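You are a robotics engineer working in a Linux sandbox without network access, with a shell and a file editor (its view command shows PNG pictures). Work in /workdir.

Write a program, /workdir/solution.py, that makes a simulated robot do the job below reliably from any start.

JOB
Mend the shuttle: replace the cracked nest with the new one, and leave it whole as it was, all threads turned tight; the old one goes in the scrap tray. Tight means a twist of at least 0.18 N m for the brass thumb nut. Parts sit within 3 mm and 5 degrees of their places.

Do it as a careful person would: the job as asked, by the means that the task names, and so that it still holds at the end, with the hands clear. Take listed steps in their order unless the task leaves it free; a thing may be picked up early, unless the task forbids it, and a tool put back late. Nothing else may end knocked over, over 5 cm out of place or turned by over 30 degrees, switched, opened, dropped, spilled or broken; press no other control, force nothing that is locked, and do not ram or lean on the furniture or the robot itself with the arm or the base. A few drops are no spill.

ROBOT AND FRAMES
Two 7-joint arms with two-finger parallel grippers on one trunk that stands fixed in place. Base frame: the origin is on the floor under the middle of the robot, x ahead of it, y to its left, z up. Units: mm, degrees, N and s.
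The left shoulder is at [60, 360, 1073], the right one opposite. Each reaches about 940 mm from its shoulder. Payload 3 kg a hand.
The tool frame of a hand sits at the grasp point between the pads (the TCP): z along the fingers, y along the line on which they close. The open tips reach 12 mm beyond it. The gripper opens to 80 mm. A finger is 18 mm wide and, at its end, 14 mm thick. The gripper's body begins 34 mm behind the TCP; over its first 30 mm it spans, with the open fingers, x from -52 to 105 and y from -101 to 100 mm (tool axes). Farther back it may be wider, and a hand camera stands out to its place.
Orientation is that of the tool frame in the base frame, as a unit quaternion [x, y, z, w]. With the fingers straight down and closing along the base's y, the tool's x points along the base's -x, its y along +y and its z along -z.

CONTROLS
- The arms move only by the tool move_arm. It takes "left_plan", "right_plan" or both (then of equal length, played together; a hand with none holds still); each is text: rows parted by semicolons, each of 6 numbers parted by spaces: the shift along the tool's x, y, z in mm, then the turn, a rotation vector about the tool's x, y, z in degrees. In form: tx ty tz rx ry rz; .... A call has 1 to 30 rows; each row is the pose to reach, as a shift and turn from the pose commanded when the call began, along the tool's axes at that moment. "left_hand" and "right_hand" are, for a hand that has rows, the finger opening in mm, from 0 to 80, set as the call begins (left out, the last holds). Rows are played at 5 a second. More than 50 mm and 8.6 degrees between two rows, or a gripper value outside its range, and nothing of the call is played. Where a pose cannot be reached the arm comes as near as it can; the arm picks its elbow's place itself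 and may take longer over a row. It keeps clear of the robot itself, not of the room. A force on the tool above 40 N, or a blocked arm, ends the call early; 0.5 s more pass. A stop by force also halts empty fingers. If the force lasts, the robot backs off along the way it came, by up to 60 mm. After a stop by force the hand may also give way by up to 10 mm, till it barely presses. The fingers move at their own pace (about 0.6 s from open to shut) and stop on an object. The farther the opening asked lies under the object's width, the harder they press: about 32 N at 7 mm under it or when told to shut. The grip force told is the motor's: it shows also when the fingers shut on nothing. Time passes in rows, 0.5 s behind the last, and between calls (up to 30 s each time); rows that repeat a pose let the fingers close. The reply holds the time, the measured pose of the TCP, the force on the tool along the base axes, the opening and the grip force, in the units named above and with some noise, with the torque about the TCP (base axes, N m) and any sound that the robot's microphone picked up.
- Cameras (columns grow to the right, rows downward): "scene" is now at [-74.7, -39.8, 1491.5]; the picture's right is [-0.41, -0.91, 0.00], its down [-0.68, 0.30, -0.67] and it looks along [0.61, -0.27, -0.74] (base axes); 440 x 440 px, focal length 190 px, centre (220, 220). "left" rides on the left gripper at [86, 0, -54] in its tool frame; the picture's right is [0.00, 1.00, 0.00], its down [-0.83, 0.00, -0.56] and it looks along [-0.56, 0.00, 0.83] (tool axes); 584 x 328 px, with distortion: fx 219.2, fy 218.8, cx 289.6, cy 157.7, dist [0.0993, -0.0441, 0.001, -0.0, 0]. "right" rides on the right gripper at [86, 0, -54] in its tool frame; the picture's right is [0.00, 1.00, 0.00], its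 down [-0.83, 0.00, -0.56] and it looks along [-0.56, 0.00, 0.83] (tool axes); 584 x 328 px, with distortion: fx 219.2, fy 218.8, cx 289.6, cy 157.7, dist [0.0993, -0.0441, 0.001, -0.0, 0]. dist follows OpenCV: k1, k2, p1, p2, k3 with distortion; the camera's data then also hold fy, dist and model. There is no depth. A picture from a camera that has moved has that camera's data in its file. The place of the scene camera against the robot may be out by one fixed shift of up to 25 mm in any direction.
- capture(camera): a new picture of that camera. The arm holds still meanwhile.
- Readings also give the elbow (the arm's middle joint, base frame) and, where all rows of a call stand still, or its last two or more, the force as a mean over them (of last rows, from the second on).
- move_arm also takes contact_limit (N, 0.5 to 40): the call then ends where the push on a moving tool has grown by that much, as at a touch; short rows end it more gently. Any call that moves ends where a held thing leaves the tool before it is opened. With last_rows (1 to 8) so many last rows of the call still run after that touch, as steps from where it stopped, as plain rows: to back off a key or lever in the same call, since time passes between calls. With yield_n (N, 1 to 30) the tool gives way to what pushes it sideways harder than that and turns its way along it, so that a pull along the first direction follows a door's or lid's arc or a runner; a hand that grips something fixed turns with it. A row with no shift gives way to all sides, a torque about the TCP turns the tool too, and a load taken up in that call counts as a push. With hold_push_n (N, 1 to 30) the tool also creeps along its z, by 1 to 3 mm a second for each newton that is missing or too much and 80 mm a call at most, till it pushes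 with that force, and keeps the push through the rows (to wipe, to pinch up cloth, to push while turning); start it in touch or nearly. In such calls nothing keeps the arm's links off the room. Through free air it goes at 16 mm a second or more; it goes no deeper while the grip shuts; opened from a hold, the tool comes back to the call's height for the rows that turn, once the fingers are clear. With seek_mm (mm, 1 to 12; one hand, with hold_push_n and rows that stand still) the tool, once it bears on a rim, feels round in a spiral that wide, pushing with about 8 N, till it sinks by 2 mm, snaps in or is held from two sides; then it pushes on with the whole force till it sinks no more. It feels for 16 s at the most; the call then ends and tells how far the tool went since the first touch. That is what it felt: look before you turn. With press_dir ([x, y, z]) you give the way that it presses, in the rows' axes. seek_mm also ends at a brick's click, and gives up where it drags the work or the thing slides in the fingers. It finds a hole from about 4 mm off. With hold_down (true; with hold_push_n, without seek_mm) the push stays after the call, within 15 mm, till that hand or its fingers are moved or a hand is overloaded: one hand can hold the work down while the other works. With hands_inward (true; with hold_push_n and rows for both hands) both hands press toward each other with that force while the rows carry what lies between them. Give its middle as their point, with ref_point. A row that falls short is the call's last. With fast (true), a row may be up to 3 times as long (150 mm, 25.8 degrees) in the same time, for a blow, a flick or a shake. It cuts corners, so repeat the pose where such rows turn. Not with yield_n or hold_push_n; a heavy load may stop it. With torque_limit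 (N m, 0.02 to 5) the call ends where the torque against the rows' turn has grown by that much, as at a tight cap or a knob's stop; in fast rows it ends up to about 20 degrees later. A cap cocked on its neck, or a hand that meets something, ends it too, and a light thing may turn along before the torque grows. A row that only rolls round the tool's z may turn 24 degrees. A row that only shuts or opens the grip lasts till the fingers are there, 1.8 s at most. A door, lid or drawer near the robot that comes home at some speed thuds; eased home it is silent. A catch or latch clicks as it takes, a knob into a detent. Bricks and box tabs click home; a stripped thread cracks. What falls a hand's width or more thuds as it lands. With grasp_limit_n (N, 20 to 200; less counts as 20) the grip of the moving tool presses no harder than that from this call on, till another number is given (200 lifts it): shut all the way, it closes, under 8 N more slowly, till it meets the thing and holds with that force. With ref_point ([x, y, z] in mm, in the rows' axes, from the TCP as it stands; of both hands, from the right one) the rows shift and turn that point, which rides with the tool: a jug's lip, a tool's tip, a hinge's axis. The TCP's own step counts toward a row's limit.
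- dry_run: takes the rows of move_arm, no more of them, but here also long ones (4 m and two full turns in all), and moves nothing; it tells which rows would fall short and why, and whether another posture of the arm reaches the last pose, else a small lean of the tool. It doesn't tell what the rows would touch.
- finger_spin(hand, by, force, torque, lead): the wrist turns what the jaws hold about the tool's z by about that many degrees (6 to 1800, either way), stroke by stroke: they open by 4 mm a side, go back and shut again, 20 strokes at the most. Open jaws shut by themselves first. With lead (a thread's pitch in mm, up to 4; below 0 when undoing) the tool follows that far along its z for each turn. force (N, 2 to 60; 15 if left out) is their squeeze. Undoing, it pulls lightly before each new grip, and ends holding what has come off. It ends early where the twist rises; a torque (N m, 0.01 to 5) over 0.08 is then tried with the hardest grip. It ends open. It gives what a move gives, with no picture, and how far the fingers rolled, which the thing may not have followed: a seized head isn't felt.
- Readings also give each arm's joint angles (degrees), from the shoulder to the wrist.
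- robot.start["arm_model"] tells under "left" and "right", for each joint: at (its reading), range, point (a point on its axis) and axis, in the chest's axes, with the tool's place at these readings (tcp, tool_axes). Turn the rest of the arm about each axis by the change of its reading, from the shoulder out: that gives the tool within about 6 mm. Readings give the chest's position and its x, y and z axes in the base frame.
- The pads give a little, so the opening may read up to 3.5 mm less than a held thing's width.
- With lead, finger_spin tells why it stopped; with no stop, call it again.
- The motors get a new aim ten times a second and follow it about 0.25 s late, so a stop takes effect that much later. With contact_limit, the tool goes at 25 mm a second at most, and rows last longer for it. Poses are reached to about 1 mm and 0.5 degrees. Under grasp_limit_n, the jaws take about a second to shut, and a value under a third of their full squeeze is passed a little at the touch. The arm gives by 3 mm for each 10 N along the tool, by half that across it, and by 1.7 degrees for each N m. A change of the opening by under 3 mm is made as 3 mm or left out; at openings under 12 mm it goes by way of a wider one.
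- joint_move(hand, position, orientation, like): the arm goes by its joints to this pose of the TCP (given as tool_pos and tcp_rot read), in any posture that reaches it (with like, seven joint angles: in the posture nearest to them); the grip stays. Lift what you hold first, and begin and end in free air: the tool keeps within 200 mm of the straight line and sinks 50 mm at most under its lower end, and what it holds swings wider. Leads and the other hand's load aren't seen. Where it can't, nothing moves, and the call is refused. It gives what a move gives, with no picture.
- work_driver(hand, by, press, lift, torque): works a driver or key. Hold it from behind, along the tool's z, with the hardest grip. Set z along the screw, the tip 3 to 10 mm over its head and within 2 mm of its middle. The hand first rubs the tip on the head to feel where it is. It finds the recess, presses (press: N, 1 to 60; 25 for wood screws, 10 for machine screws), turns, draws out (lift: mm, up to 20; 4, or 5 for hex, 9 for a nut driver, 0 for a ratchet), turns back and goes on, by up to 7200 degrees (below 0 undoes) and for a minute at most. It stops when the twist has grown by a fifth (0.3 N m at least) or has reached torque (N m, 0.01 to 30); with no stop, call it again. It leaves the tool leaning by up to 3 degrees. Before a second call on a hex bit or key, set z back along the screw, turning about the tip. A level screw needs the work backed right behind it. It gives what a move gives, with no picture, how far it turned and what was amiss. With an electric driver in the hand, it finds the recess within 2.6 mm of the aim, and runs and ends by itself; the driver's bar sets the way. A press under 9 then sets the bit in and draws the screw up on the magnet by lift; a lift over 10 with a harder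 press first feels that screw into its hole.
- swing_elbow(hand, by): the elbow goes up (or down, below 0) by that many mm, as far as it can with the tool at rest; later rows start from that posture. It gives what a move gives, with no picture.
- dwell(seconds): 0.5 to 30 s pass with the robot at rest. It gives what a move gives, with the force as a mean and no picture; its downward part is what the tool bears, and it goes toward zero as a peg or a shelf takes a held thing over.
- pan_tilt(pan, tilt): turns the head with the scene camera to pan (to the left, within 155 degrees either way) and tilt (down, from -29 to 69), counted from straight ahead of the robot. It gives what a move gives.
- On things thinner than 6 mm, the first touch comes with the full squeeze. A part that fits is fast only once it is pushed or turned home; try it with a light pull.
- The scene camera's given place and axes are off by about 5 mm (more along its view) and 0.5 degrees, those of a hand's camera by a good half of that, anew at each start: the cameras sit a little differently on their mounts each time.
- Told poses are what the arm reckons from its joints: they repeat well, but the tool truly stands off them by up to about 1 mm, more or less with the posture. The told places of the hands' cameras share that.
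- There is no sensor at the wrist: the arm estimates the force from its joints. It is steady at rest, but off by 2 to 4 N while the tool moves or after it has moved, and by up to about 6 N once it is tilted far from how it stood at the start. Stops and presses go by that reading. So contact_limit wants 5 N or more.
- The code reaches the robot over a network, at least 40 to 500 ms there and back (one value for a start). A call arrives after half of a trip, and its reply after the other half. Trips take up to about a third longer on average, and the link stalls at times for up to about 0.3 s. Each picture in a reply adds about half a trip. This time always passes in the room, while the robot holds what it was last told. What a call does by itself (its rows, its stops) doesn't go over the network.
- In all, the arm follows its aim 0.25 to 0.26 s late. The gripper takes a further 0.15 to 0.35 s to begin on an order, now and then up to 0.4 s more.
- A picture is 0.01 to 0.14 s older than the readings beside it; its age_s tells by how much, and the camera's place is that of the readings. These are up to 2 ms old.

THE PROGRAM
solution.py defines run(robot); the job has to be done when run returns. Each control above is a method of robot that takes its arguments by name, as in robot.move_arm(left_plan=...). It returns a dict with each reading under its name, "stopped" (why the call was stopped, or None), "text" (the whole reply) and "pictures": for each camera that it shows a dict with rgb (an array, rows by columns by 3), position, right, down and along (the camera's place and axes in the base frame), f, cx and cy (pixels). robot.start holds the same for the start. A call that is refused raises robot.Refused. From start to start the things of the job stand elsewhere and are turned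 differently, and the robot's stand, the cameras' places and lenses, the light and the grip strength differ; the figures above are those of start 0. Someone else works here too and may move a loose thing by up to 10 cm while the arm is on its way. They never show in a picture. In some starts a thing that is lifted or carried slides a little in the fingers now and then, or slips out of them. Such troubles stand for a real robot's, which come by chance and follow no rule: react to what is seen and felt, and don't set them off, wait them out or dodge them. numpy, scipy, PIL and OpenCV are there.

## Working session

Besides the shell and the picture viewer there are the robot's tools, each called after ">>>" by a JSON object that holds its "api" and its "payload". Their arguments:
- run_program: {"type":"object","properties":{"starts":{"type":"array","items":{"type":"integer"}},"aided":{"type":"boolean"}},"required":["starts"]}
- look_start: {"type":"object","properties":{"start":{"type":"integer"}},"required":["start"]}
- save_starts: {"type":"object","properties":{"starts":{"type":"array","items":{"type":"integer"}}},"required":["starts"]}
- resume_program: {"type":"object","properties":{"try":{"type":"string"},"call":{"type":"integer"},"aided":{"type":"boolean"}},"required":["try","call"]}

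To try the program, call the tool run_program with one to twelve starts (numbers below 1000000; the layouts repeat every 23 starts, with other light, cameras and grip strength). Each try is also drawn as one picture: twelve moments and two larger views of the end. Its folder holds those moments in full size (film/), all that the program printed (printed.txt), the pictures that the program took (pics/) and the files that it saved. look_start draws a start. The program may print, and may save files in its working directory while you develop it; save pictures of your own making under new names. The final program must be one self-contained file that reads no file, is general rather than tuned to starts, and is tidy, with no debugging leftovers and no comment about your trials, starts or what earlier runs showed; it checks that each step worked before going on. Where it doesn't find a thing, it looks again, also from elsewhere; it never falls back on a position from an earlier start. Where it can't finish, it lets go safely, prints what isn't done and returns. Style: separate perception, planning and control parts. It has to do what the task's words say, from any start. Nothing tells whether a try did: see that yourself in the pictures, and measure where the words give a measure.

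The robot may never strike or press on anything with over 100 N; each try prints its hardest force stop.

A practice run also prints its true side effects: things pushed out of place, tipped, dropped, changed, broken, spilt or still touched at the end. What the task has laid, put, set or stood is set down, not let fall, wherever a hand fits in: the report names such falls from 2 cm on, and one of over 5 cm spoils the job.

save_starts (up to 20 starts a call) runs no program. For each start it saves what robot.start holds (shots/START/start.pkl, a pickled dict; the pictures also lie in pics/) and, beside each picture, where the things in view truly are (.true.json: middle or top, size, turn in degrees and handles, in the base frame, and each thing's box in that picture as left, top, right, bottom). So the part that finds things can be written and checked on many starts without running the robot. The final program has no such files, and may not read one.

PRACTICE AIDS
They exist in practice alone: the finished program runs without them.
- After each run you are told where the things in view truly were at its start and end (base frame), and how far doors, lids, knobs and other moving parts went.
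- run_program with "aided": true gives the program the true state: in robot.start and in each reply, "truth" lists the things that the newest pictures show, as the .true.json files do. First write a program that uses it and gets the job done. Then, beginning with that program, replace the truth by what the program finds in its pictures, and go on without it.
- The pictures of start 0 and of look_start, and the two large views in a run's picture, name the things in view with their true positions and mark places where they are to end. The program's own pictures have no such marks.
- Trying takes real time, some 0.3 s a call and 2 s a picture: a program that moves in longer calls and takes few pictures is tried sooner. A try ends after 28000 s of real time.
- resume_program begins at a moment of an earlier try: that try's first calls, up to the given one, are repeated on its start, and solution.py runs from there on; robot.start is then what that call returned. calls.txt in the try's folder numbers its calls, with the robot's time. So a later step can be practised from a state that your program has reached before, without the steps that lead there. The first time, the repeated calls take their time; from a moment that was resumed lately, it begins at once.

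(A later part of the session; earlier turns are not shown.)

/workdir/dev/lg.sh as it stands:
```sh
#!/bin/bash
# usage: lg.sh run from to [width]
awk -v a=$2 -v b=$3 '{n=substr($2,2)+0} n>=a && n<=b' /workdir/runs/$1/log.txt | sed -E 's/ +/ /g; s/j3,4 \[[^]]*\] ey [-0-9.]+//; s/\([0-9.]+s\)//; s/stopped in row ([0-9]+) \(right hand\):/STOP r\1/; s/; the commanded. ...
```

>>> {"api": "run_program", "payload": {"starts": [131,139,162,164,167,169,171,173,175,177,179,180], "aided": true}}

```text
start 131: the program ran to its end; ended at 691 s after 258 calls; force stops 0; side effects: none; picture: runs/048_start131/film.png
truly, at the start (base frame, mm): new nest middle [709.0, -411.0, 732.0], turned 169.0 degrees; brass thumb nut middle [770.0, -207.0, 765.0], turned -90.0 degrees; brass thumb nut middle [770.0, -283.0, 765.0], turned -90.0 degrees; cracked nest middle [770.0, -245.0, 744.0], turned -90.0 degrees; scrap tray top [700.0, -30.0, 724.0], turned -71.0 degrees; scrap tray middle [700.0, -30.0, 740.0], turned -71.0 degrees; white plug middle [605.0, 142.0, 726.0], turned 180.0 degrees; white plug middle [651.0, 142.0, 726.0], turned -180.0 degrees; green test lead middle [791.0, 106.0, 722.0]; power lever middle [772.0, 257.0, 811.0], turned to -22.0 degrees (shut -22.0, open 22.0); white test lead middle [628.0, 259.0, 722.0]; green plug middle [908.0, 83.0, 726.0], turned -90.0 degrees; green plug middle [908.0, 129.0, 726.0], turned -90.0 degrees
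truly, at the end (base frame, mm): new nest middle [661.0, -264.0, 740.0], turned 21.0 degrees; brass thumb nut middle [657.0, -167.0, 729.0], turned 123.0 degrees; brass thumb nut middle [655.0, -401.0, 729.0], turned 98.0 degrees; cracked nest middle [688.0, -7.0, 736.0], turned -170.0 degrees; scrap tray top [699.0, -26.0, 724.0], turned -70.0 degrees; scrap tray middle [699.0, -26.0, 740.0], turned -70.0 degrees; leaflet middle [954.0, -210.0, 853.0], turned -93.0 degrees; white test lead middle [628.0, 259.0, 722.0]; power lever middle [772.0, 257.0, 811.0], turned to -22.0 degrees (shut -22.0, open 22.0); white plug middle [605.0, 142.0, 726.0], turned 180.0 degrees; white plug middle [651.0, 142.0, 726.0], turned -180.0 degrees
truly, parts that move: power lever turns from -22 (shut) to 22 (open) degrees: -22 at the start, -22 to -22 on the way, -22 at the end
274s #119 Trouble: the old nest slipped out of the fingers
322s #142 Trouble: the new nest slipped out of the fingers
344s #151 Trouble: there seems to be no room to grasp the first nut
369s #153 Trouble: there seems to be no room to grasp the first nut
653s #239 Trouble: the arm fell short of its aim
657s #241 Trouble: the arm fell short of its aim
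659s #242 Trouble: the arm fell short of its aim
662s #244 Trouble: the arm fell short of its aim
663s #245 Trouble: the arm fell short of its aim
666s #247 Trouble: the arm fell short of its aim
667s #248 Trouble: the arm fell short of its aim
670s #250 Trouble: the arm fell short of its aim
691s #258 Stopped: the arm fell short of its aim
691s #258 Not done: the new nest is not on the shuttle; the first nut is not tight on the new nest; the second nut is not tight on the new nest

start 139: the program ran to its end; ended at 1003 s after 439 calls; force stops 0; side effects: none; picture: runs/048_start139/film.png
truly, at the start (base frame, mm): new nest middle [824.0, -380.0, 732.0], turned 61.0 degrees; brass thumb nut middle [770.0, -207.0, 765.0], turned -90.0 degrees; brass thumb nut middle [770.0, -283.0, 765.0], turned -90.0 degrees; cracked nest middle [770.0, -245.0, 744.0], turned -90.0 degrees; scrap tray top [695.0, -41.0, 724.0], turned -89.0 degrees; white plug middle [605.0, 142.0, 726.0], turned 180.0 degrees; white plug middle [651.0, 142.0, 726.0], turned -180.0 degrees; scrap tray middle [695.0, -41.0, 740.0], turned -89.0 degrees; white test lead middle [628.0, 259.0, 722.0]; power lever middle [772.0, 257.0, 811.0], turned to -22.0 degrees (shut -22.0, open 22.0); green test lead middle [791.0, 106.0, 722.0]
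truly, at the end (base frame, mm): new nest middle [770.0, -245.0, 744.0], turned 90.0 degrees; brass thumb nut middle [770.0, -207.0, 765.0], turned -145.0 degrees; brass thumb nut middle [770.0, -283.0, 765.0], turned 36.0 degrees; cracked nest middle [694.0, -41.0, 736.0], turned 166.0 degrees; scrap tray top [695.0, -41.0, 724.0], turned -89.0 degrees; scrap tray middle [695.0, -41.0, 740.0], turned -89.0 degrees; white test lead middle [628.0, 259.0, 722.0]; power lever middle [772.0, 257.0, 811.0], turned to -22.0 degrees (shut -22.0, open 22.0); white plug middle [605.0, 142.0, 726.0], turned 180.0 degrees; white plug middle [651.0, 142.0, 726.0], turned -180.0 degrees; green test lead middle [791.0, 106.0, 722.0]
truly, parts that move: power lever turns from -22 (shut) to 22 (open) degrees: -22 at the start, -22 to -22 on the way, -22 at the end
223s #106 Trouble: the second nut slipped out of the fingers
265s #129 Trouble: the old nest slipped out of the fingers
434s #210 Trouble: the new nest slipped out of the fingers
490s #224 Trouble: the hand met something on its way down to the new nest
523s #230 Trouble: the new nest is not where it was
1003s #439 The shuttle is mended.

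start 162: the program ran to its end; ended at 716 s after 350 calls; force stops 0; side effects: none; picture: runs/048_start162/film.png
truly, at the start (base frame, mm): new nest middle [824.0, -380.0, 732.0], turned 61.0 degrees; brass thumb nut middle [770.0, -207.0, 765.0], turned -90.0 degrees; brass thumb nut middle [770.0, -283.0, 765.0], turned -90.0 degrees; cracked nest middle [770.0, -245.0, 744.0], turned -90.0 degrees; scrap tray top [695.0, -41.0, 724.0], turned -89.0 degrees; power lever middle [772.0, 257.0, 811.0], turned to -22.0 degrees (shut -22.0, open 22.0); white plug middle [651.0, 142.0, 726.0], turned -180.0 degrees; white plug middle [605.0, 142.0, 726.0], turned 180.0 degrees; green test lead middle [791.0, 106.0, 722.0]; scrap tray middle [695.0, -41.0, 740.0], turned -89.0 degrees; white test lead middle [628.0, 259.0, 722.0]; green plug middle [908.0, 129.0, 726.0], turned -90.0 degrees; green plug middle [908.0, 83.0, 726.0], turned -90.0 degrees
truly, at the end (base frame, mm): new nest middle [770.0, -245.0, 744.0], turned -90.0 degrees; brass thumb nut middle [770.0, -207.0, 765.0], turned 52.0 degrees; brass thumb nut middle [770.0, -283.0, 765.0], turned -56.0 degrees; cracked nest middle [683.0, -41.0, 736.0], turned -179.0 degrees; scrap tray top [695.0, -41.0, 724.0], turned -89.0 degrees; scrap tray middle [695.0, -41.0, 740.0], turned -89.0 degrees; white test lead middle [628.0, 259.0, 722.0]; power lever middle [772.0, 257.0, 811.0], turned to -22.0 degrees (shut -22.0, open 22.0); white plug middle [605.0, 142.0, 726.0], turned 180.0 degrees; white plug middle [651.0, 142.0, 726.0], turned -180.0 degrees; green test lead middle [791.0, 106.0, 722.0]
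truly, parts that move: power lever turns from -22 (shut) to 22 (open) degrees: -22 at the start, -22 to -22 on the way, -22 at the end
115s #56 Trouble: the first nut slipped out of the fingers
255s #127 Trouble: the old nest slipped out of the fingers
328s #167 Trouble: the new nest slipped out of the fingers
716s #350 The shuttle is mended.

start 164: the program ran to its end; ended at 651 s after 326 calls; force stops 0; side effects: none; picture: runs/048_start164/film.png
truly, at the start (base frame, mm): new nest middle [650.0, -316.0, 732.0], turned 109.0 degrees; brass thumb nut middle [770.0, -257.0, 765.0], turned -90.0 degrees; brass thumb nut middle [770.0, -333.0, 765.0], turned -90.0 degrees; cracked nest middle [770.0, -295.0, 744.0], turned -90.0 degrees; scrap tray top [715.0, -65.0, 724.0], turned -85.0 degrees; white plug middle [605.0, 92.0, 726.0], turned 180.0 degrees; white plug middle [651.0, 92.0, 726.0], turned -180.0 degrees; power lever middle [772.0, 207.0, 811.0], turned to -22.0 degrees (shut -22.0, open 22.0); scrap tray middle [715.0, -65.0, 740.0], turned -85.0 degrees; green test lead middle [791.0, 56.0, 722.0]; white test lead middle [628.0, 209.0, 722.0]; green plug middle [908.0, 33.0, 726.0], turned -90.0 degrees; green plug middle [908.0, 79.0, 726.0], turned -90.0 degrees
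truly, at the end (base frame, mm): new nest middle [770.0, -295.0, 744.0], turned 89.0 degrees; brass thumb nut middle [770.0, -257.0, 765.0], turned 97.0 degrees; brass thumb nut middle [770.0, -333.0, 765.0], turned 22.0 degrees; cracked nest middle [697.0, -26.0, 744.0], turned 175.0 degrees; scrap tray top [713.0, -51.0, 724.0], turned -85.0 degrees; scrap tray middle [713.0, -51.0, 740.0], turned -85.0 degrees; white test lead middle [628.0, 209.0, 722.0]; white plug middle [651.0, 92.0, 726.0], turned -180.0 degrees; white plug middle [605.0, 92.0, 726.0], turned 180.0 degrees; power lever middle [772.0, 207.0, 811.0], turned to -22.0 degrees (shut -22.0, open 22.0); green test lead middle [791.0, 56.0, 722.0]; green plug middle [908.0, 33.0, 726.0], turned -90.0 degrees; leaflet middle [1043.0, -235.0, 853.0], turned -109.0 degrees
truly, parts that move: power lever turns from -22 (shut) to 22 (open) degrees: -22 at the start, -22 to -22 on the way, -22 at the end
222s #117 Trouble: the old nest slipped out of the fingers
266s #141 Trouble: the new nest slipped out of the fingers
651s #326 The shuttle is mended.

start 167: the program ran to its end; ended at 422 s after 177 calls; force stops 0; side effects: none; picture: runs/048_start167/film.png
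truly, at the start (base frame, mm): new nest middle [661.0, -352.0, 732.0], turned 17.0 degrees; brass thumb nut middle [770.0, -257.0, 765.0], turned -90.0 degrees; brass thumb nut middle [770.0, -333.0, 765.0], turned -90.0 degrees; cracked nest middle [770.0, -295.0, 744.0], turned -90.0 degrees; scrap tray top [723.0, -58.0, 724.0], turned -97.0 degrees; power lever middle [772.0, 207.0, 811.0], turned to -22.0 degrees (shut -22.0, open 22.0); white plug middle [651.0, 92.0, 726.0], turned -180.0 degrees; scrap tray middle [723.0, -58.0, 740.0], turned -97.0 degrees; white plug middle [605.0, 92.0, 726.0], turned 180.0 degrees; green test lead middle [791.0, 56.0, 722.0]; white test lead middle [628.0, 209.0, 722.0]; green plug middle [908.0, 33.0, 726.0], turned -90.0 degrees; green plug middle [908.0, 79.0, 726.0], turned -90.0 degrees
truly, at the end (base frame, mm): new nest middle [882.0, -301.0, 732.0], turned 90.0 degrees; brass thumb nut middle [638.0, -251.0, 729.0], turned 66.0 degrees; brass thumb nut middle [759.0, -416.0, 733.0], turned 107.0 degrees; cracked nest middle [734.0, -19.0, 744.0], turned 171.0 degrees; scrap tray top [722.0, -55.0, 724.0], turned -98.0 degrees; scrap tray middle [722.0, -55.0, 740.0], turned -98.0 degrees; white test lead middle [628.0, 209.0, 722.0]; white plug middle [651.0, 92.0, 726.0], turned -180.0 degrees; white plug middle [605.0, 92.0, 726.0], turned 180.0 degrees; power lever middle [772.0, 207.0, 811.0], turned to -22.0 degrees (shut -22.0, open 22.0); green test lead middle [791.0, 56.0, 722.0]; green plug middle [908.0, 33.0, 726.0], turned -90.0 degrees
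truly, parts that move: power lever turns from -22 (shut) to 22 (open) degrees: -22 at the start, -22 to -22 on the way, -22 at the end
117s #58 Trouble: the first nut slipped out of the fingers
271s #128 Trouble: the old nest slipped out of the fingers
312s #151 Trouble: the new nest slipped out of the fingers
335s #160 Trouble: there seems to be no room to grasp the new nest
375s #168 Trouble: there seems to be no room to grasp the new nest
422s #177 Not done: the new nest is not on the shuttle; the first nut is not tight on the new nest; the second nut is not tight on the new nest

start 169: the program ran to its end; ended at 1502 s after 803 calls; force stops 0; side effects: nest nut on the floor; picture: runs/048_start169/film.png
truly, at the start (base frame, mm): new nest middle [661.0, -398.0, 732.0], turned -57.0 degrees; brass thumb nut middle [770.0, -207.0, 765.0], turned -90.0 degrees; brass thumb nut middle [770.0, -283.0, 765.0], turned -90.0 degrees; cracked nest middle [770.0, -245.0, 744.0], turned -90.0 degrees; scrap tray top [701.0, -5.0, 724.0], turned -86.0 degrees; white plug middle [605.0, 142.0, 726.0], turned 180.0 degrees; white plug middle [651.0, 142.0, 726.0], turned -180.0 degrees; scrap tray middle [701.0, -5.0, 740.0], turned -86.0 degrees; white test lead middle [628.0, 259.0, 722.0]; power lever middle [772.0, 257.0, 811.0], turned to -22.0 degrees (shut -22.0, open 22.0); green test lead middle [791.0, 106.0, 722.0]
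truly, at the end (base frame, mm): new nest middle [771.0, -245.0, 744.0], turned 90.0 degrees; brass thumb nut middle [1211.0, 780.0, 14.0], turned -165.0 degrees; brass thumb nut middle [770.0, -283.0, 765.0], turned -85.0 degrees; cracked nest middle [700.0, -5.0, 736.0], turned 4.0 degrees; scrap tray top [701.0, -5.0, 724.0], turned -86.0 degrees; scrap tray middle [701.0, -5.0, 740.0], turned -86.0 degrees; white test lead middle [628.0, 259.0, 722.0]; white plug middle [605.0, 142.0, 726.0], turned 180.0 degrees; power lever middle [772.0, 257.0, 811.0], turned to -22.0 degrees (shut -22.0, open 22.0); white plug middle [651.0, 142.0, 726.0], turned -180.0 degrees; green test lead middle [791.0, 106.0, 722.0]
truly, parts that move: power lever turns from -22 (shut) to 22 (open) degrees: -22 at the start, -22 to -22 on the way, -22 at the end
196s #100 Trouble: the second nut slipped out of the fingers
334s #173 Trouble: the second nut cannot be found
470s #243 Trouble: the second nut cannot be found
492s #257 Trouble: the old nest slipped out of the fingers
639s #334 Trouble: the second nut cannot be found
736s #386 Trouble: the second nut cannot be found
758s #400 Trouble: the new nest slipped out of the fingers
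883s #471 Trouble: the second nut cannot be found
971s #517 Trouble: the second nut cannot be found
997s #531 Trouble: the first nut slipped out of the fingers
1010s #539 Trouble: the first nut has moved
1023s #548 Trouble: stopped in row 1 (right hand): the force on the tool changed by as much as was asked; the commanded pose now lies on the row's line, as far along as the tool got
1135s #609 Trouble: the second nut cannot be found
1219s #655 Trouble: the second nut cannot be found
1403s #750 Trouble: the second nut cannot be found
1497s #802 Trouble: the second nut cannot be found
1502s #803 Not done: the second nut is not tight on the new nest

start 171: the program ran to its end; ended at 788 s after 378 calls; force stops 0; side effects: none; picture: runs/048_start171/film.png
truly, at the start (base frame, mm): new nest middle [657.0, -432.0, 732.0], turned -16.0 degrees; brass thumb nut middle [770.0, -207.0, 765.0], turned -90.0 degrees; brass thumb nut middle [770.0, -283.0, 765.0], turned -90.0 degrees; cracked nest middle [770.0, -245.0, 744.0], turned -90.0 degrees; scrap tray top [813.0, -40.0, 724.0], turned -112.0 degrees; power lever middle [772.0, 257.0, 811.0], turned to -22.0 degrees (shut -22.0, open 22.0); white plug middle [651.0, 142.0, 726.0], turned -180.0 degrees; white plug middle [605.0, 142.0, 726.0], turned 180.0 degrees; green test lead middle [791.0, 106.0, 722.0]; white test lead middle [628.0, 259.0, 722.0]; scrap tray middle [813.0, -40.0, 740.0], turned -112.0 degrees; green plug middle [908.0, 129.0, 726.0], turned -90.0 degrees; green plug middle [908.0, 83.0, 726.0], turned -90.0 degrees
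truly, at the end (base frame, mm): new nest middle [770.0, -245.0, 744.0], turned -90.0 degrees; brass thumb nut middle [770.0, -207.0, 765.0], turned 78.0 degrees; brass thumb nut middle [770.0, -283.0, 765.0], turned 117.0 degrees; cracked nest middle [794.0, -48.0, 736.0], turned -28.0 degrees; scrap tray top [813.0, -40.0, 724.0], turned -112.0 degrees; scrap tray middle [813.0, -40.0, 740.0], turned -112.0 degrees; white test lead middle [628.0, 259.0, 722.0]; white plug middle [605.0, 142.0, 726.0], turned 180.0 degrees; power lever middle [772.0, 257.0, 811.0], turned to -22.0 degrees (shut -22.0, open 22.0); white plug middle [651.0, 142.0, 726.0], turned -180.0 degrees; green test lead middle [791.0, 106.0, 722.0]
truly, parts that move: power lever turns from -22 (shut) to 22 (open) degrees: -22 at the start, -22 to -22 on the way, -22 at the end
119s #58 Trouble: the first nut slipped out of the fingers
162s #78 Trouble: the first nut cannot be set down as it is held
307s #148 Trouble: the old nest slipped out of the fingers
338s #166 Trouble: the new nest slipped out of the fingers
788s #378 The shuttle is mended.

start 173: the program ran to its end; ended at 1467 s after 547 calls; force stops 0; side effects: nest nut on the floor; picture: runs/048_start173/film.png
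truly, at the start (base frame, mm): new nest middle [684.0, -404.0, 732.0], turned 154.0 degrees; brass thumb nut middle [770.0, -207.0, 765.0], turned -90.0 degrees; brass thumb nut middle [770.0, -283.0, 765.0], turned -90.0 degrees; cracked nest middle [770.0, -245.0, 744.0], turned -90.0 degrees; scrap tray top [845.0, -47.0, 724.0], turned -101.0 degrees; white plug middle [605.0, 142.0, 726.0], turned 180.0 degrees; white plug middle [651.0, 142.0, 726.0], turned -180.0 degrees; power lever middle [772.0, 257.0, 811.0], turned to -22.0 degrees (shut -22.0, open 22.0); green test lead middle [791.0, 106.0, 722.0]; scrap tray middle [845.0, -47.0, 740.0], turned -101.0 degrees; white test lead middle [628.0, 259.0, 722.0]; green plug middle [908.0, 83.0, 726.0], turned -90.0 degrees; green plug middle [908.0, 129.0, 726.0], turned -90.0 degrees
truly, at the end (base frame, mm): new nest middle [770.0, -245.0, 744.0], turned -90.0 degrees; brass thumb nut middle [-491.0, -524.0, 14.0], turned 23.0 degrees; brass thumb nut middle [770.0, -283.0, 765.0], turned 26.0 degrees; cracked nest middle [846.0, -48.0, 736.0], turned -12.0 degrees; scrap tray top [845.0, -47.0, 724.0], turned -101.0 degrees; white test lead middle [628.0, 259.0, 722.0]; scrap tray middle [845.0, -47.0, 740.0], turned -101.0 degrees; white plug middle [605.0, 142.0, 726.0], turned 180.0 degrees; power lever middle [772.0, 257.0, 811.0], turned to -22.0 degrees (shut -22.0, open 22.0); white plug middle [651.0, 142.0, 726.0], turned -180.0 degrees; green test lead middle [791.0, 106.0, 722.0]
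truly, parts that move: power lever turns from -22 (shut) to 22 (open) degrees: -22 at the start, -22 to -22 on the way, -22 at the end
213s #101 Trouble: the second nut slipped out of the fingers
460s #186 Trouble: the second nut cannot be found
722s #275 Trouble: the second nut cannot be found
758s #291 Trouble: the old nest slipped out of the fingers
830s #324 Trouble: there seems to be no room to grasp the second nut
913s #342 Trouble: there seems to be no room to grasp the second nut
1117s #411 Trouble: the new nest slipped out of the fingers
1278s #493 Trouble: there seems to be no room to grasp the second nut
1345s #506 Trouble: the fingers shut to 0 mm, not on something of 27 mm
1360s #514 Trouble: the fingers shut to 0 mm, not on something of 27 mm
1368s #518 Trouble: the second nut is not where it was
1418s #534 Trouble: there seems to be no room to grasp the second nut
1467s #547 Not done: the second nut is not tight on the new nest

start 175: the program ran to its end; ended at 604 s after 318 calls; force stops 0; side effects: none; picture: runs/048_start175/film.png
truly, at the start (base frame, mm): new nest middle [644.0, -236.0, 732.0], turned 57.0 degrees; brass thumb nut middle [770.0, -207.0, 765.0], turned -90.0 degrees; brass thumb nut middle [770.0, -283.0, 765.0], turned -90.0 degrees; cracked nest middle [770.0, -245.0, 744.0], turned -90.0 degrees; scrap tray top [783.0, -3.0, 724.0], turned -84.0 degrees; white plug middle [605.0, 142.0, 726.0], turned 180.0 degrees; power lever middle [772.0, 257.0, 811.0], turned to -22.0 degrees (shut -22.0, open 22.0); white plug middle [651.0, 142.0, 726.0], turned -180.0 degrees; white test lead middle [628.0, 259.0, 722.0]; green test lead middle [791.0, 106.0, 722.0]; scrap tray middle [783.0, -3.0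, 740.0], turned -84.0 degrees
truly, at the end (base frame, mm): new nest middle [770.0, -245.0, 744.0], turned 91.0 degrees; brass thumb nut middle [770.0, -207.0, 765.0], turned 97.0 degrees; brass thumb nut middle [770.0, -283.0, 765.0], turned -2.0 degrees; cracked nest middle [769.0, 35.0, 744.0], turned 7.0 degrees; scrap tray top [782.0, 14.0, 724.0], turned -83.0 degrees; scrap tray middle [782.0, 14.0, 740.0], turned -83.0 degrees; white test lead middle [628.0, 259.0, 722.0]; power lever middle [772.0, 257.0, 811.0], turned to -22.0 degrees (shut -22.0, open 22.0); white plug middle [605.0, 142.0, 726.0], turned 180.0 degrees; white plug middle [651.0, 142.0, 726.0], turned -180.0 degrees; green test lead middle [791.0, 106.0, 722.0]
truly, parts that move: power lever turns from -22 (shut) to 22 (open) degrees: -22 at the start, -22 to -22 on the way, -22 at the end
105s #58 Trouble: the first nut slipped out of the fingers
207s #111 Trouble: the second nut slipped out of the fingers
236s #128 Trouble: the old nest slipped out of the fingers
268s #151 Trouble: the new nest slipped out of the fingers
604s #318 The shuttle is mended.

start 177: the program ran to its end; ended at 600 s after 310 calls; force stops 0; side effects: none; picture: runs/048_start177/film.png
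truly, at the start (base frame, mm): new nest middle [709.0, -411.0, 732.0], turned 169.0 degrees; brass thumb nut middle [770.0, -207.0, 765.0], turned -90.0 degrees; brass thumb nut middle [770.0, -283.0, 765.0], turned -90.0 degrees; cracked nest middle [770.0, -245.0, 744.0], turned -90.0 degrees; scrap tray top [700.0, -30.0, 724.0], turned -71.0 degrees; power lever middle [772.0, 257.0, 811.0], turned to -22.0 degrees (shut -22.0, open 22.0); scrap tray middle [700.0, -30.0, 740.0], turned -71.0 degrees; white plug middle [651.0, 142.0, 726.0], turned -180.0 degrees; white plug middle [605.0, 142.0, 726.0], turned 180.0 degrees; green test lead middle [791.0, 106.0, 722.0]; white test lead middle [628.0, 259.0, 722.0]; green plug middle [908.0, 83.0, 726.0], turned -90.0 degrees; green plug middle [908.0, 129.0, 726.0], turned -90.0 degrees; leaflet middle [954.0, -210.0, 853.0], turned -93.0 degrees
truly, at the end (base frame, mm): new nest middle [770.0, -245.0, 744.0], turned 89.0 degrees; brass thumb nut middle [770.0, -207.0, 765.0], turned 23.0 degrees; brass thumb nut middle [770.0, -283.0, 765.0], turned 22.0 degrees; cracked nest middle [702.0, -31.0, 736.0], turned -162.0 degrees; scrap tray top [700.0, -30.0, 724.0], turned -71.0 degrees; scrap tray middle [700.0, -30.0, 740.0], turned -71.0 degrees; white test lead middle [628.0, 259.0, 722.0]; leaflet middle [954.0, -210.0, 853.0], turned -93.0 degrees; white plug middle [605.0, 142.0, 726.0], turned 180.0 degrees; power lever middle [772.0, 257.0, 811.0], turned to -22.0 degrees (shut -22.0, open 22.0); white plug middle [651.0, 142.0, 726.0], turned -180.0 degrees; green test lead middle [791.0, 106.0, 722.0]
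truly, parts that move: power lever turns from -22 (shut) to 22 (open) degrees: -22 at the start, -22 to -22 on the way, -22 at the end
238s #118 Trouble: the old nest slipped out of the fingers
263s #135 Trouble: the new nest slipped out of the fingers
311s #166 Trouble: the second nut slipped out of the fingers
600s #310 The shuttle is mended.

start 179: the program ran to its end; ended at 746 s after 343 calls; force stops 0; side effects: none; picture: runs/048_start179/film.png
truly, at the start (base frame, mm): new nest middle [658.0, -394.0, 732.0], turned 20.0 degrees; brass thumb nut middle [770.0, -257.0, 765.0], turned -90.0 degrees; brass thumb nut middle [770.0, -333.0, 765.0], turned -90.0 degrees; cracked nest middle [770.0, -295.0, 744.0], turned -90.0 degrees; scrap tray top [712.0, -42.0, 724.0], turned -94.0 degrees; white plug middle [605.0, 92.0, 726.0], turned 180.0 degrees; white plug middle [651.0, 92.0, 726.0], turned -180.0 degrees; white test lead middle [628.0, 209.0, 722.0]; power lever middle [772.0, 207.0, 811.0], turned to -22.0 degrees (shut -22.0, open 22.0); scrap tray middle [712.0, -42.0, 740.0], turned -94.0 degrees; green test lead middle [791.0, 56.0, 722.0]
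truly, at the end (base frame, mm): new nest middle [770.0, -295.0, 744.0], turned 90.0 degrees; brass thumb nut middle [770.0, -257.0, 765.0], turned -101.0 degrees; brass thumb nut middle [770.0, -333.0, 765.0], turned 55.0 degrees; cracked nest middle [711.0, -39.0, 744.0], turned -3.0 degrees; scrap tray top [712.0, -40.0, 724.0], turned -93.0 degrees; scrap tray middle [712.0, -40.0, 740.0], turned -93.0 degrees; white test lead middle [628.0, 209.0, 722.0]; white plug middle [651.0, 92.0, 726.0], turned -180.0 degrees; white plug middle [605.0, 92.0, 726.0], turned 180.0 degrees; power lever middle [772.0, 207.0, 811.0], turned to -22.0 degrees (shut -22.0, open 22.0); green test lead middle [791.0, 56.0, 722.0]; leaflet middle [979.0, -267.0, 853.0], turned -98.0 degrees; green plug middle [908.0, 33.0, 726.0], turned -90.0 degrees
truly, parts that move: power lever turns from -22 (shut) to 22 (open) degrees: -22 at the start, -22 to -22 on the way, -22 at the end
123s #55 Trouble: the first nut slipped out of the fingers
225s #101 Trouble: the second nut slipped out of the fingers
272s #124 Trouble: the old nest slipped out of the fingers
350s #163 Trouble: the new nest slipped out of the fingers
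746s #343 The shuttle is mended.

start 180: the program ran to its end; ended at 1409 s after 716 calls; force stops 0; side effects: none; picture: runs/048_start180/film.png
truly, at the start (base frame, mm): new nest middle [653.0, -299.0, 732.0], turned -91.0 degrees; brass thumb nut middle [770.0, -207.0, 765.0], turned -90.0 degrees; brass thumb nut middle [770.0, -283.0, 765.0], turned -90.0 degrees; cracked nest middle [770.0, -245.0, 744.0], turned -90.0 degrees; scrap tray top [713.0, -6.0, 724.0], turned -100.0 degrees; power lever middle [772.0, 257.0, 811.0], turned to -22.0 degrees (shut -22.0, open 22.0); white plug middle [651.0, 142.0, 726.0], turned -180.0 degrees; white plug middle [605.0, 142.0, 726.0], turned 180.0 degrees; white test lead middle [628.0, 259.0, 722.0]; scrap tray middle [713.0, -6.0, 740.0], turned -100.0 degrees; green test lead middle [791.0, 106.0, 722.0]; green plug middle [908.0, 129.0, 726.0], turned -90.0 degrees; green plug middle [908.0, 83.0, 726.0], turned -90.0 degrees
truly, at the end (base frame, mm): new nest middle [770.0, -246.0, 744.0], turned 90.0 degrees; brass thumb nut middle [770.0, -207.0, 765.0], turned 154.0 degrees; brass thumb nut middle [770.0, -283.0, 765.0], turned -123.0 degrees; cracked nest middle [713.0, -6.0, 736.0], turned -10.0 degrees; scrap tray top [713.0, -6.0, 724.0], turned -100.0 degrees; scrap tray middle [713.0, -6.0, 740.0], turned -100.0 degrees; white test lead middle [628.0, 259.0, 722.0]; white plug middle [605.0, 142.0, 726.0], turned 180.0 degrees; power lever middle [772.0, 257.0, 811.0], turned to -22.0 degrees (shut -22.0, open 22.0); white plug middle [651.0, 142.0, 726.0], turned -180.0 degrees; green test lead middle [791.0, 106.0, 722.0]
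truly, parts that move: power lever turns from -22 (shut) to 22 (open) degrees: -22 at the start, -22 to -22 on the way, -22 at the end
191s #102 Trouble: the second nut slipped out of the fingers
229s #125 Trouble: the old nest slipped out of the fingers
282s #146 Trouble: the hand met something on its way down to the old nest
289s #150 Trouble: the hand met something on its way down to the old nest
296s #154 Trouble: the hand met something on its way down to the old nest
303s #158 Trouble: the hand met something on its way down to the old nest
311s #162 Trouble: the hand met something on its way down to the old nest
319s #167 Trouble: the hand met something on its way down to the old nest
328s #171 Trouble: the hand met something on its way down to the old nest
349s #185 Trouble: the new nest slipped out of the fingers
372s #198 Trouble: the new nest slipped out of the fingers
388s #209 Trouble: the new nest slipped out of the fingers
439s #241 Trouble: the hand met something on its way down to the old nest
446s #245 Trouble: the hand met something on its way down to the old nest
454s #249 Trouble: the hand met something on its way down to the old nest
464s #253 Trouble: the hand met something on its way down to the old nest
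473s #257 Trouble: the hand met something on its way down to the old nest
482s #261 Trouble: the hand met something on its way down to the old nest
499s #266 Trouble: the hand met something on its way down to the old nest
508s #270 Trouble: the hand met something on its way down to the old nest
518s #277 Trouble: the first nut slipped out of the fingers
575s #310 Trouble: the first nut slipped out of the fingers
596s #328 Trouble: the first nut slipped out of the fingers
666s #363 Trouble: the first nut slipped out of the fingers
712s #392 Trouble: the hand met something on its way down to the old nest
716s #393 Trouble: the arm fell short of its aim
719s #395 Trouble: the old nest is not where it was
724s #396 Trouble: the arm fell short of its aim
914s #466 Trouble: the old nest cannot be found
1230s #613 Trouble: stopped in row 1 (right hand): the arm was blocked (forearm on something outside); the commanded pose is now the measured one
1286s #648 Trouble: the second nut slipped out of the fingers
1409s #716 The shuttle is mended.
```

```bash
cd /workdir && dev/lg.sh 048_start131 140 232 200 | grep -v '#[0-9]* m[0-9]' | cut -c1-170 | head -90; awk '{n=substr($2,2)+0} n>=233 && n<=244' runs/048_start131/log.txt | sed -E 's/ +/ /g' | cut -c1-330
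```

```text
 321.7 #142 PRINT Trouble: the new nest slipped out of the fingers
 321.7 #142 BACK_OFF
 323.3 #143 HUNT new nest
 325.9 #145 . anywhere green 0.59 [ 692.3 -268.9 733.2] h89.7 t180.0 
 325.9 #145 . observe orange 0.99, brass 0.85, brass 0.92  ERR first nut [1.3 0.2 1.1] 
 325.9 #145 . anywhere green 0.59 [ 692.3 -268.9 733.2] h89.7 t180.0 
 325.9 #145 . anywhere green 0.70 [ 687.5 -269.7 744.1] h86.4 t96.3 
 325.9 #145 EXAMINE new nest
 332.8 #147 . anywhere olive 0.32 [714.6 -11.9 745.4] h44.4 t90.0 
 332.8 #147 . anywhere green 0.57 [ 691.5 -270.8 733.2] h87.5 t180.0 
 332.8 #147 . observe orange 0.97, olive 0.67, brass 0.83, brass 0.89  ERR first nut [1.6 0.4 1.1] 
 338.2 #149 . anywhere green 0.57 [ 692.8 -267.6 733.2] h88.0 t180.0 
 338.2 #149 . observe orange 0.92, olive 0.83, brass 0.85, brass 0.89  ERR first nut [1.5 0.4 1.1] 
 344.1 #151 . anywhere green 0.55 [ 693.4 -269. 733.2] h89.4 t180.0 
 344.1 #151 . observe brass 0.82, brass 0.97  ERR first nut [1.4 0.6 1.1] 
 344.1 #151 . anywhere green 0.52 [ 693.1 -271.2 733.2] h87.9 t180.0 
 344.1 #151 . anywhere green 0.79 [ 691.2 -269.6 741.6] h86.7 t149.2 
 344.1 #151 . identify new nest [ 691.2 -269.6 741.6] h86.7 t149.2 
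 344.1 #151 PARK first nut
 344.1 #151 PICK_UP first nut
 344.1 #151 . grasp None 
 344.1 #151 . grasp None 
 344.1 #151 . grasp None 
 344.1 #151 PUSH_FREE first nut
 344.1 #151 PRINT Trouble: there seems to be no room to grasp the first nut
 344.1 #151 BACK_OFF
 344.1 #151 HUNT first nut
 369.3 #153 . anywhere brass 0.85 [ 657.8 -292.4 733.1] h120.0 t0.0 
 369.3 #153 . observe orange 0.96, olive 0.85, green 0.88, brass 0.92  ERR first nut [1.8 0.6 1.1] 
 369.3 #153 PARK first nut
 369.3 #153 PICK_UP first nut
 369.3 #153 . grasp None 
 369.3 #153 . grasp None 
 369.3 #153 . grasp None 
 369.3 #153 PUSH_FREE first nut
 369.3 #153 PRINT Trouble: there seems to be no room to grasp the first nut
 369.3 #153 BACK_OFF
 369.3 #153 HUNT first nut
 387.8 #155 . anywhere brass 0.82 [ 658. -292.5 733.1] h150.0 t0.0 
 387.8 #155 . observe orange 0.96, olive 0.85, green 0.89, brass 0.91  ERR new nest [1.3 0.3 0.6] ERR first nut [2. 0.5 1.1] 
 387.8 #155 PARK second nut
 387.8 #155 PICK_UP second nut
 387.8 #155 . grasp second nut [ 638.3 -203.2 737.6] [-90. -0. -0.] off [0. 0. 4.5] op 44 
 393.1 #157 . observe green 0.88, brass 0.86, brass 0.90  
 393.1 #157 . grasp second nut [ 638.3 -203. 737.6] [-90. -0. -0.] off [0. 0. 4.5] op 44 
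 398.5 #160 . observe brass 0.89, brass 0.86  ERR first nut [ 1.6 -0. 1.1] 
 404.6 #163 . in_hand 0.86 [0.2 0. 5. ] axis [ -1.5 -0.1 -57.3] 
 404.6 #163 . observe green 0.84  ERR new nest [ 1.5 -0.3 0.6] ERR first nut [ 1.6 -0. 1.1] 
 404.6 #163 SET_ASIDE
 404.6 #163 SET_DOWN
 409.1 #165 . in_hand 0.85 [-0. -0.1 5.2] axis [ -1.1 -0.1 -57.3] 
 409.1 #165 . observe orange 0.98, green 0.94, brass 0.85  ERR new nest [1.7 2.1 0.6] ERR first nut [2.2 0.9 1.1] ERR second nut [1.4 0. 0.7] 
 415.9 #167 . touch_down -0.3 
 420.8 #170 . observe orange 0.99, green 0.81, brass 0.85, brass 0.83  ERR new nest [1.6 0. 0.6] ERR first nut [1.6 0.5 1.1] 
 420.8 #170 PARK first nut
 420.8 #170 PICK_UP first nut
 420.8 #170 . grasp None 
 420.8 #170 . grasp None 
 420.8 #170 . grasp None 
 420.8 #170 PUSH_FREE first nut
 435.5 #172 . anywhere brass 0.74 [ 657.3 -292.8 733.1] h150.0 t0.0 
 435.5 #172 . observe orange 0.97, green 0.87, brass 0.75, brass 0.95  
 450.9 #176 HUNT first nut
 455.6 #180 . anywhere green 0.85 [ 695. -271.8 733.2] h94.5 t180.0 
 455.6 #180 . anywhere brass 0.86 [ 650.6 -413.4 733.1] h-90.0 t0.0 
 455.6 #180 . observe green 0.54, brass 0.92  ERR first nut [ 1.6 -0.4 1.1] 
 455.6 #180 . grasp first nut [ 650.6 -413.4 736.1] [ 0. -0. -0.] off [0. 0. 3.] op 44 
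 459.8 #182 . observe green 0.90, brass 0.85  
 459.8 #182 . grasp first nut [ 650.1 -413.4 736.1] [ 0. -0. -0.] off [0. 0. 3.] op 44 
 465.2 #185 . observe green 0.90, brass 0.85  
 471.8 #188 . in_hand 0.86 [-0.7 -0.1 3.5] axis [ -0.7 0. -57.3] 
 471.8 #188 . observe green 0.90  ERR first nut [ 1.5 -0.5 0.9] 
 471.8 #188 SET_ASIDE
 471.8 #188 SET_DOWN
 474.7 #190 . in_hand 0.84 [-1.2 -0.1 3.9] axis [ 0.8 0. -57.3] 
 474.7 #190 . observe green 0.89  ERR first nut [ 2.3 0.3 -0.5] 
 481.8 #192 . touch_down -1.1 
 486.6 #195 . observe green 0.91, brass 0.86  
 486.6 #195 FIT new nest
 486.6 #195 PICK_UP new nest
 486.6 #195 . grasp None 
 486.6 #195 . grasp None 
 486.6 #195 . grasp None 
 486.6 #195 . grasp new nest [ 695.1 -271.6 748.2] [-85.9 -0. -0. ] off [ 0. 0. 15.] op 57 
 514.5 #197 . observe green 0.92, brass 0.88  ERR new nest [1.4 0. 1.2] ERR first nut [ 1.4 -0.4 1.1] 
 514.5 #197 . grasp None 
 514.5 #197 . grasp None 
 514.5 #197 . grasp None 
 514.5 #197 . grasp new nest [ 695.4 -272. 748.2] [-85.8 -0. -0. ] off [ 0. 0. 15.] op 57 
 541.4 #200 . observe green 0.88, brass 0.89  ERR new nest [ 1.5 -0.4 1.2] ERR first nut [ 1.7 -0.5 1.1] 
 639.9 #233 move_ plan=1 hand=57.0 -> [ 640.6 -293.9 867.5] [-29.9 -30.1 0.2] w 56.8 g 0.0 F [-2.4, -0.4, -1.9] Tz -0.1 j3,4 [-9.9, 100.6] ey -256.2 
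 643.1 #234 move_ plan=2 contact_limit=8 -> [ 641.2 -294.1 811.9] [-30.2 -29.9 -0.4] w 56.8 g 0.1 F [-2.5, -0.5, -2.2] Tz -0.01 j3,4 [-15.2, 99.9] ey -233.9 
 643.1 #235 . observe green 0.90, brass 0.89, brass 0.87 ERR tray [ 0.7 -3.3 1.4] ERR first nut [ 1.3 -0.4 1.1] ERR new nest [ 0.7 -0.1 1.4] (0.1s)
 646.3 #236 move_ plan=2 hand=0.0 -> [ 641.2 -294.4 812. ] [-30.2 -29.9 -0.4] w 39.8 g 37.5 F [-2.5, -0.6, -2.4] Tz -0.03 j3,4 [-15.2, 99.9] ey -233.9 
 649.5 #237 move_ plan=2 contact_limit=15 -> [ 641.1 -294.6 867.1] [-30.2 -29.9 -0.4] w 39.8 g 38.3 F [-1.2, 0.2, -4.2] Tz -0.05 j3,4 [-10.5, 100.5] ey -255.9 
 649.5 #238 . in_hand 0.91 [20.2 -0.2 33.6] axis [ 49.5 -0.2 -28.8] (0.4s)
 649.5 #238 . observe brass 0.87 ERR tray [ 0.7 -3.3 1.4] (0.5s)
 649.5 #238 SET_ASIDE
 649.5 #238 SET_DOWN
 653.3 #239 move_ plan=20 -> [ 635.7 -289. 853.4] [ -5. -16.9 -0.6] w 39.8 g 38.0 F [-1.3, -0.9, -0.9] Tz -0.05 j3,4 [8.4, 93.0] ey -331.1 right hand out of reach, approached as far as the arm can: row 6 (row 6: joint 5, 6 at its end (1 is at the shoulder); short by 2.0 mm and 6.0 degrees)
 653.3 #239 PRINT Trouble: the arm fell short of its aim
 653.3 #239 BACK_OFF
 653.3 #239 FIT new nest
 653.3 #239 SET_ASIDE
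 653.3 #239 SET_DOWN
 655.3 #240 move_ plan=1 -> [ 636.1 -289.2 859.8] [ -4.9 -17.4 -0.4] w 39.8 g 37.8 F [-1.2, -0.8, -1.9] Tz -0.1 j3,4 [8.4, 93.5] ey -330.0 
 657.4 #241 move_ plan=20 -> [ 635.3 -289.1 860. ] [ -4.9 -17.4 -0.4] w 39.8 g 38.0 F [-2.5, -0.9, -0.5] Tz -0.04 j3,4 [8.4, 93.7] ey -330.0 right hand out of reach, approached as far as the arm can: row 1 (row 1: joint 5, 6 at its end (1 is at the shoulder); short by 2.0 mm and 6.0 degrees)
 657.4 #241 PRINT Trouble: the arm fell short of its aim
 657.4 #241 BACK_OFF
 657.4 #241 SET_ASIDE
 657.4 #241 SET_DOWN
 658.9 #242 move_ plan=20 -> [ 632.5 -288.6 857.6] [ -2.5 -16.9 -0.6] w 39.8 g 37.9 F [-1.4, -0.4, -1.8] Tz -0.02 j3,4 [10.2, 94.2] ey -336.2 right hand out of reach, approached as far as the arm can: row 1 (row 1: joint 5, 6 at its end (1 is at the shoulder); short by 2.0 mm and 3.0 degrees)
 658.9 #242 PRINT Trouble: the arm fell short of its aim
 658.9 #242 BACK_OFF
 658.9 #242 FIT new nest
 658.9 #242 SET_ASIDE
 658.9 #242 SET_DOWN
 660.3 #243 move_ plan=1 -> [ 632.6 -288.8 860.2] [ -2.5 -16.9 -0.6] w 39.8 g 38.0 F [-2.0, -1.4, -1.6] Tz -0.03 j3,4 [10.4, 94.1] ey -335.9 
 661.6 #244 move_ plan=20 -> [ 631.6 -289. 859. ] [ -1.6 -16.9 -0.5] w 39.8 g 38.3 F [-1.6, -1.5, -1.3] Tz 0.01 j3,4 [10.9, 94.5] ey -338.0 right hand out of reach, approached as far as the arm can: row 1 (row 1: joint 5, 6 at its end (1 is at the shoulder); short by 2.0 mm and 5.0 degrees)
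 661.6 #244 PRINT Trouble: the arm fell short of its aim
 661.6 #244 BACK_OFF
 661.6 #244 SET_ASIDE
 661.6 #244 SET_DOWN
```

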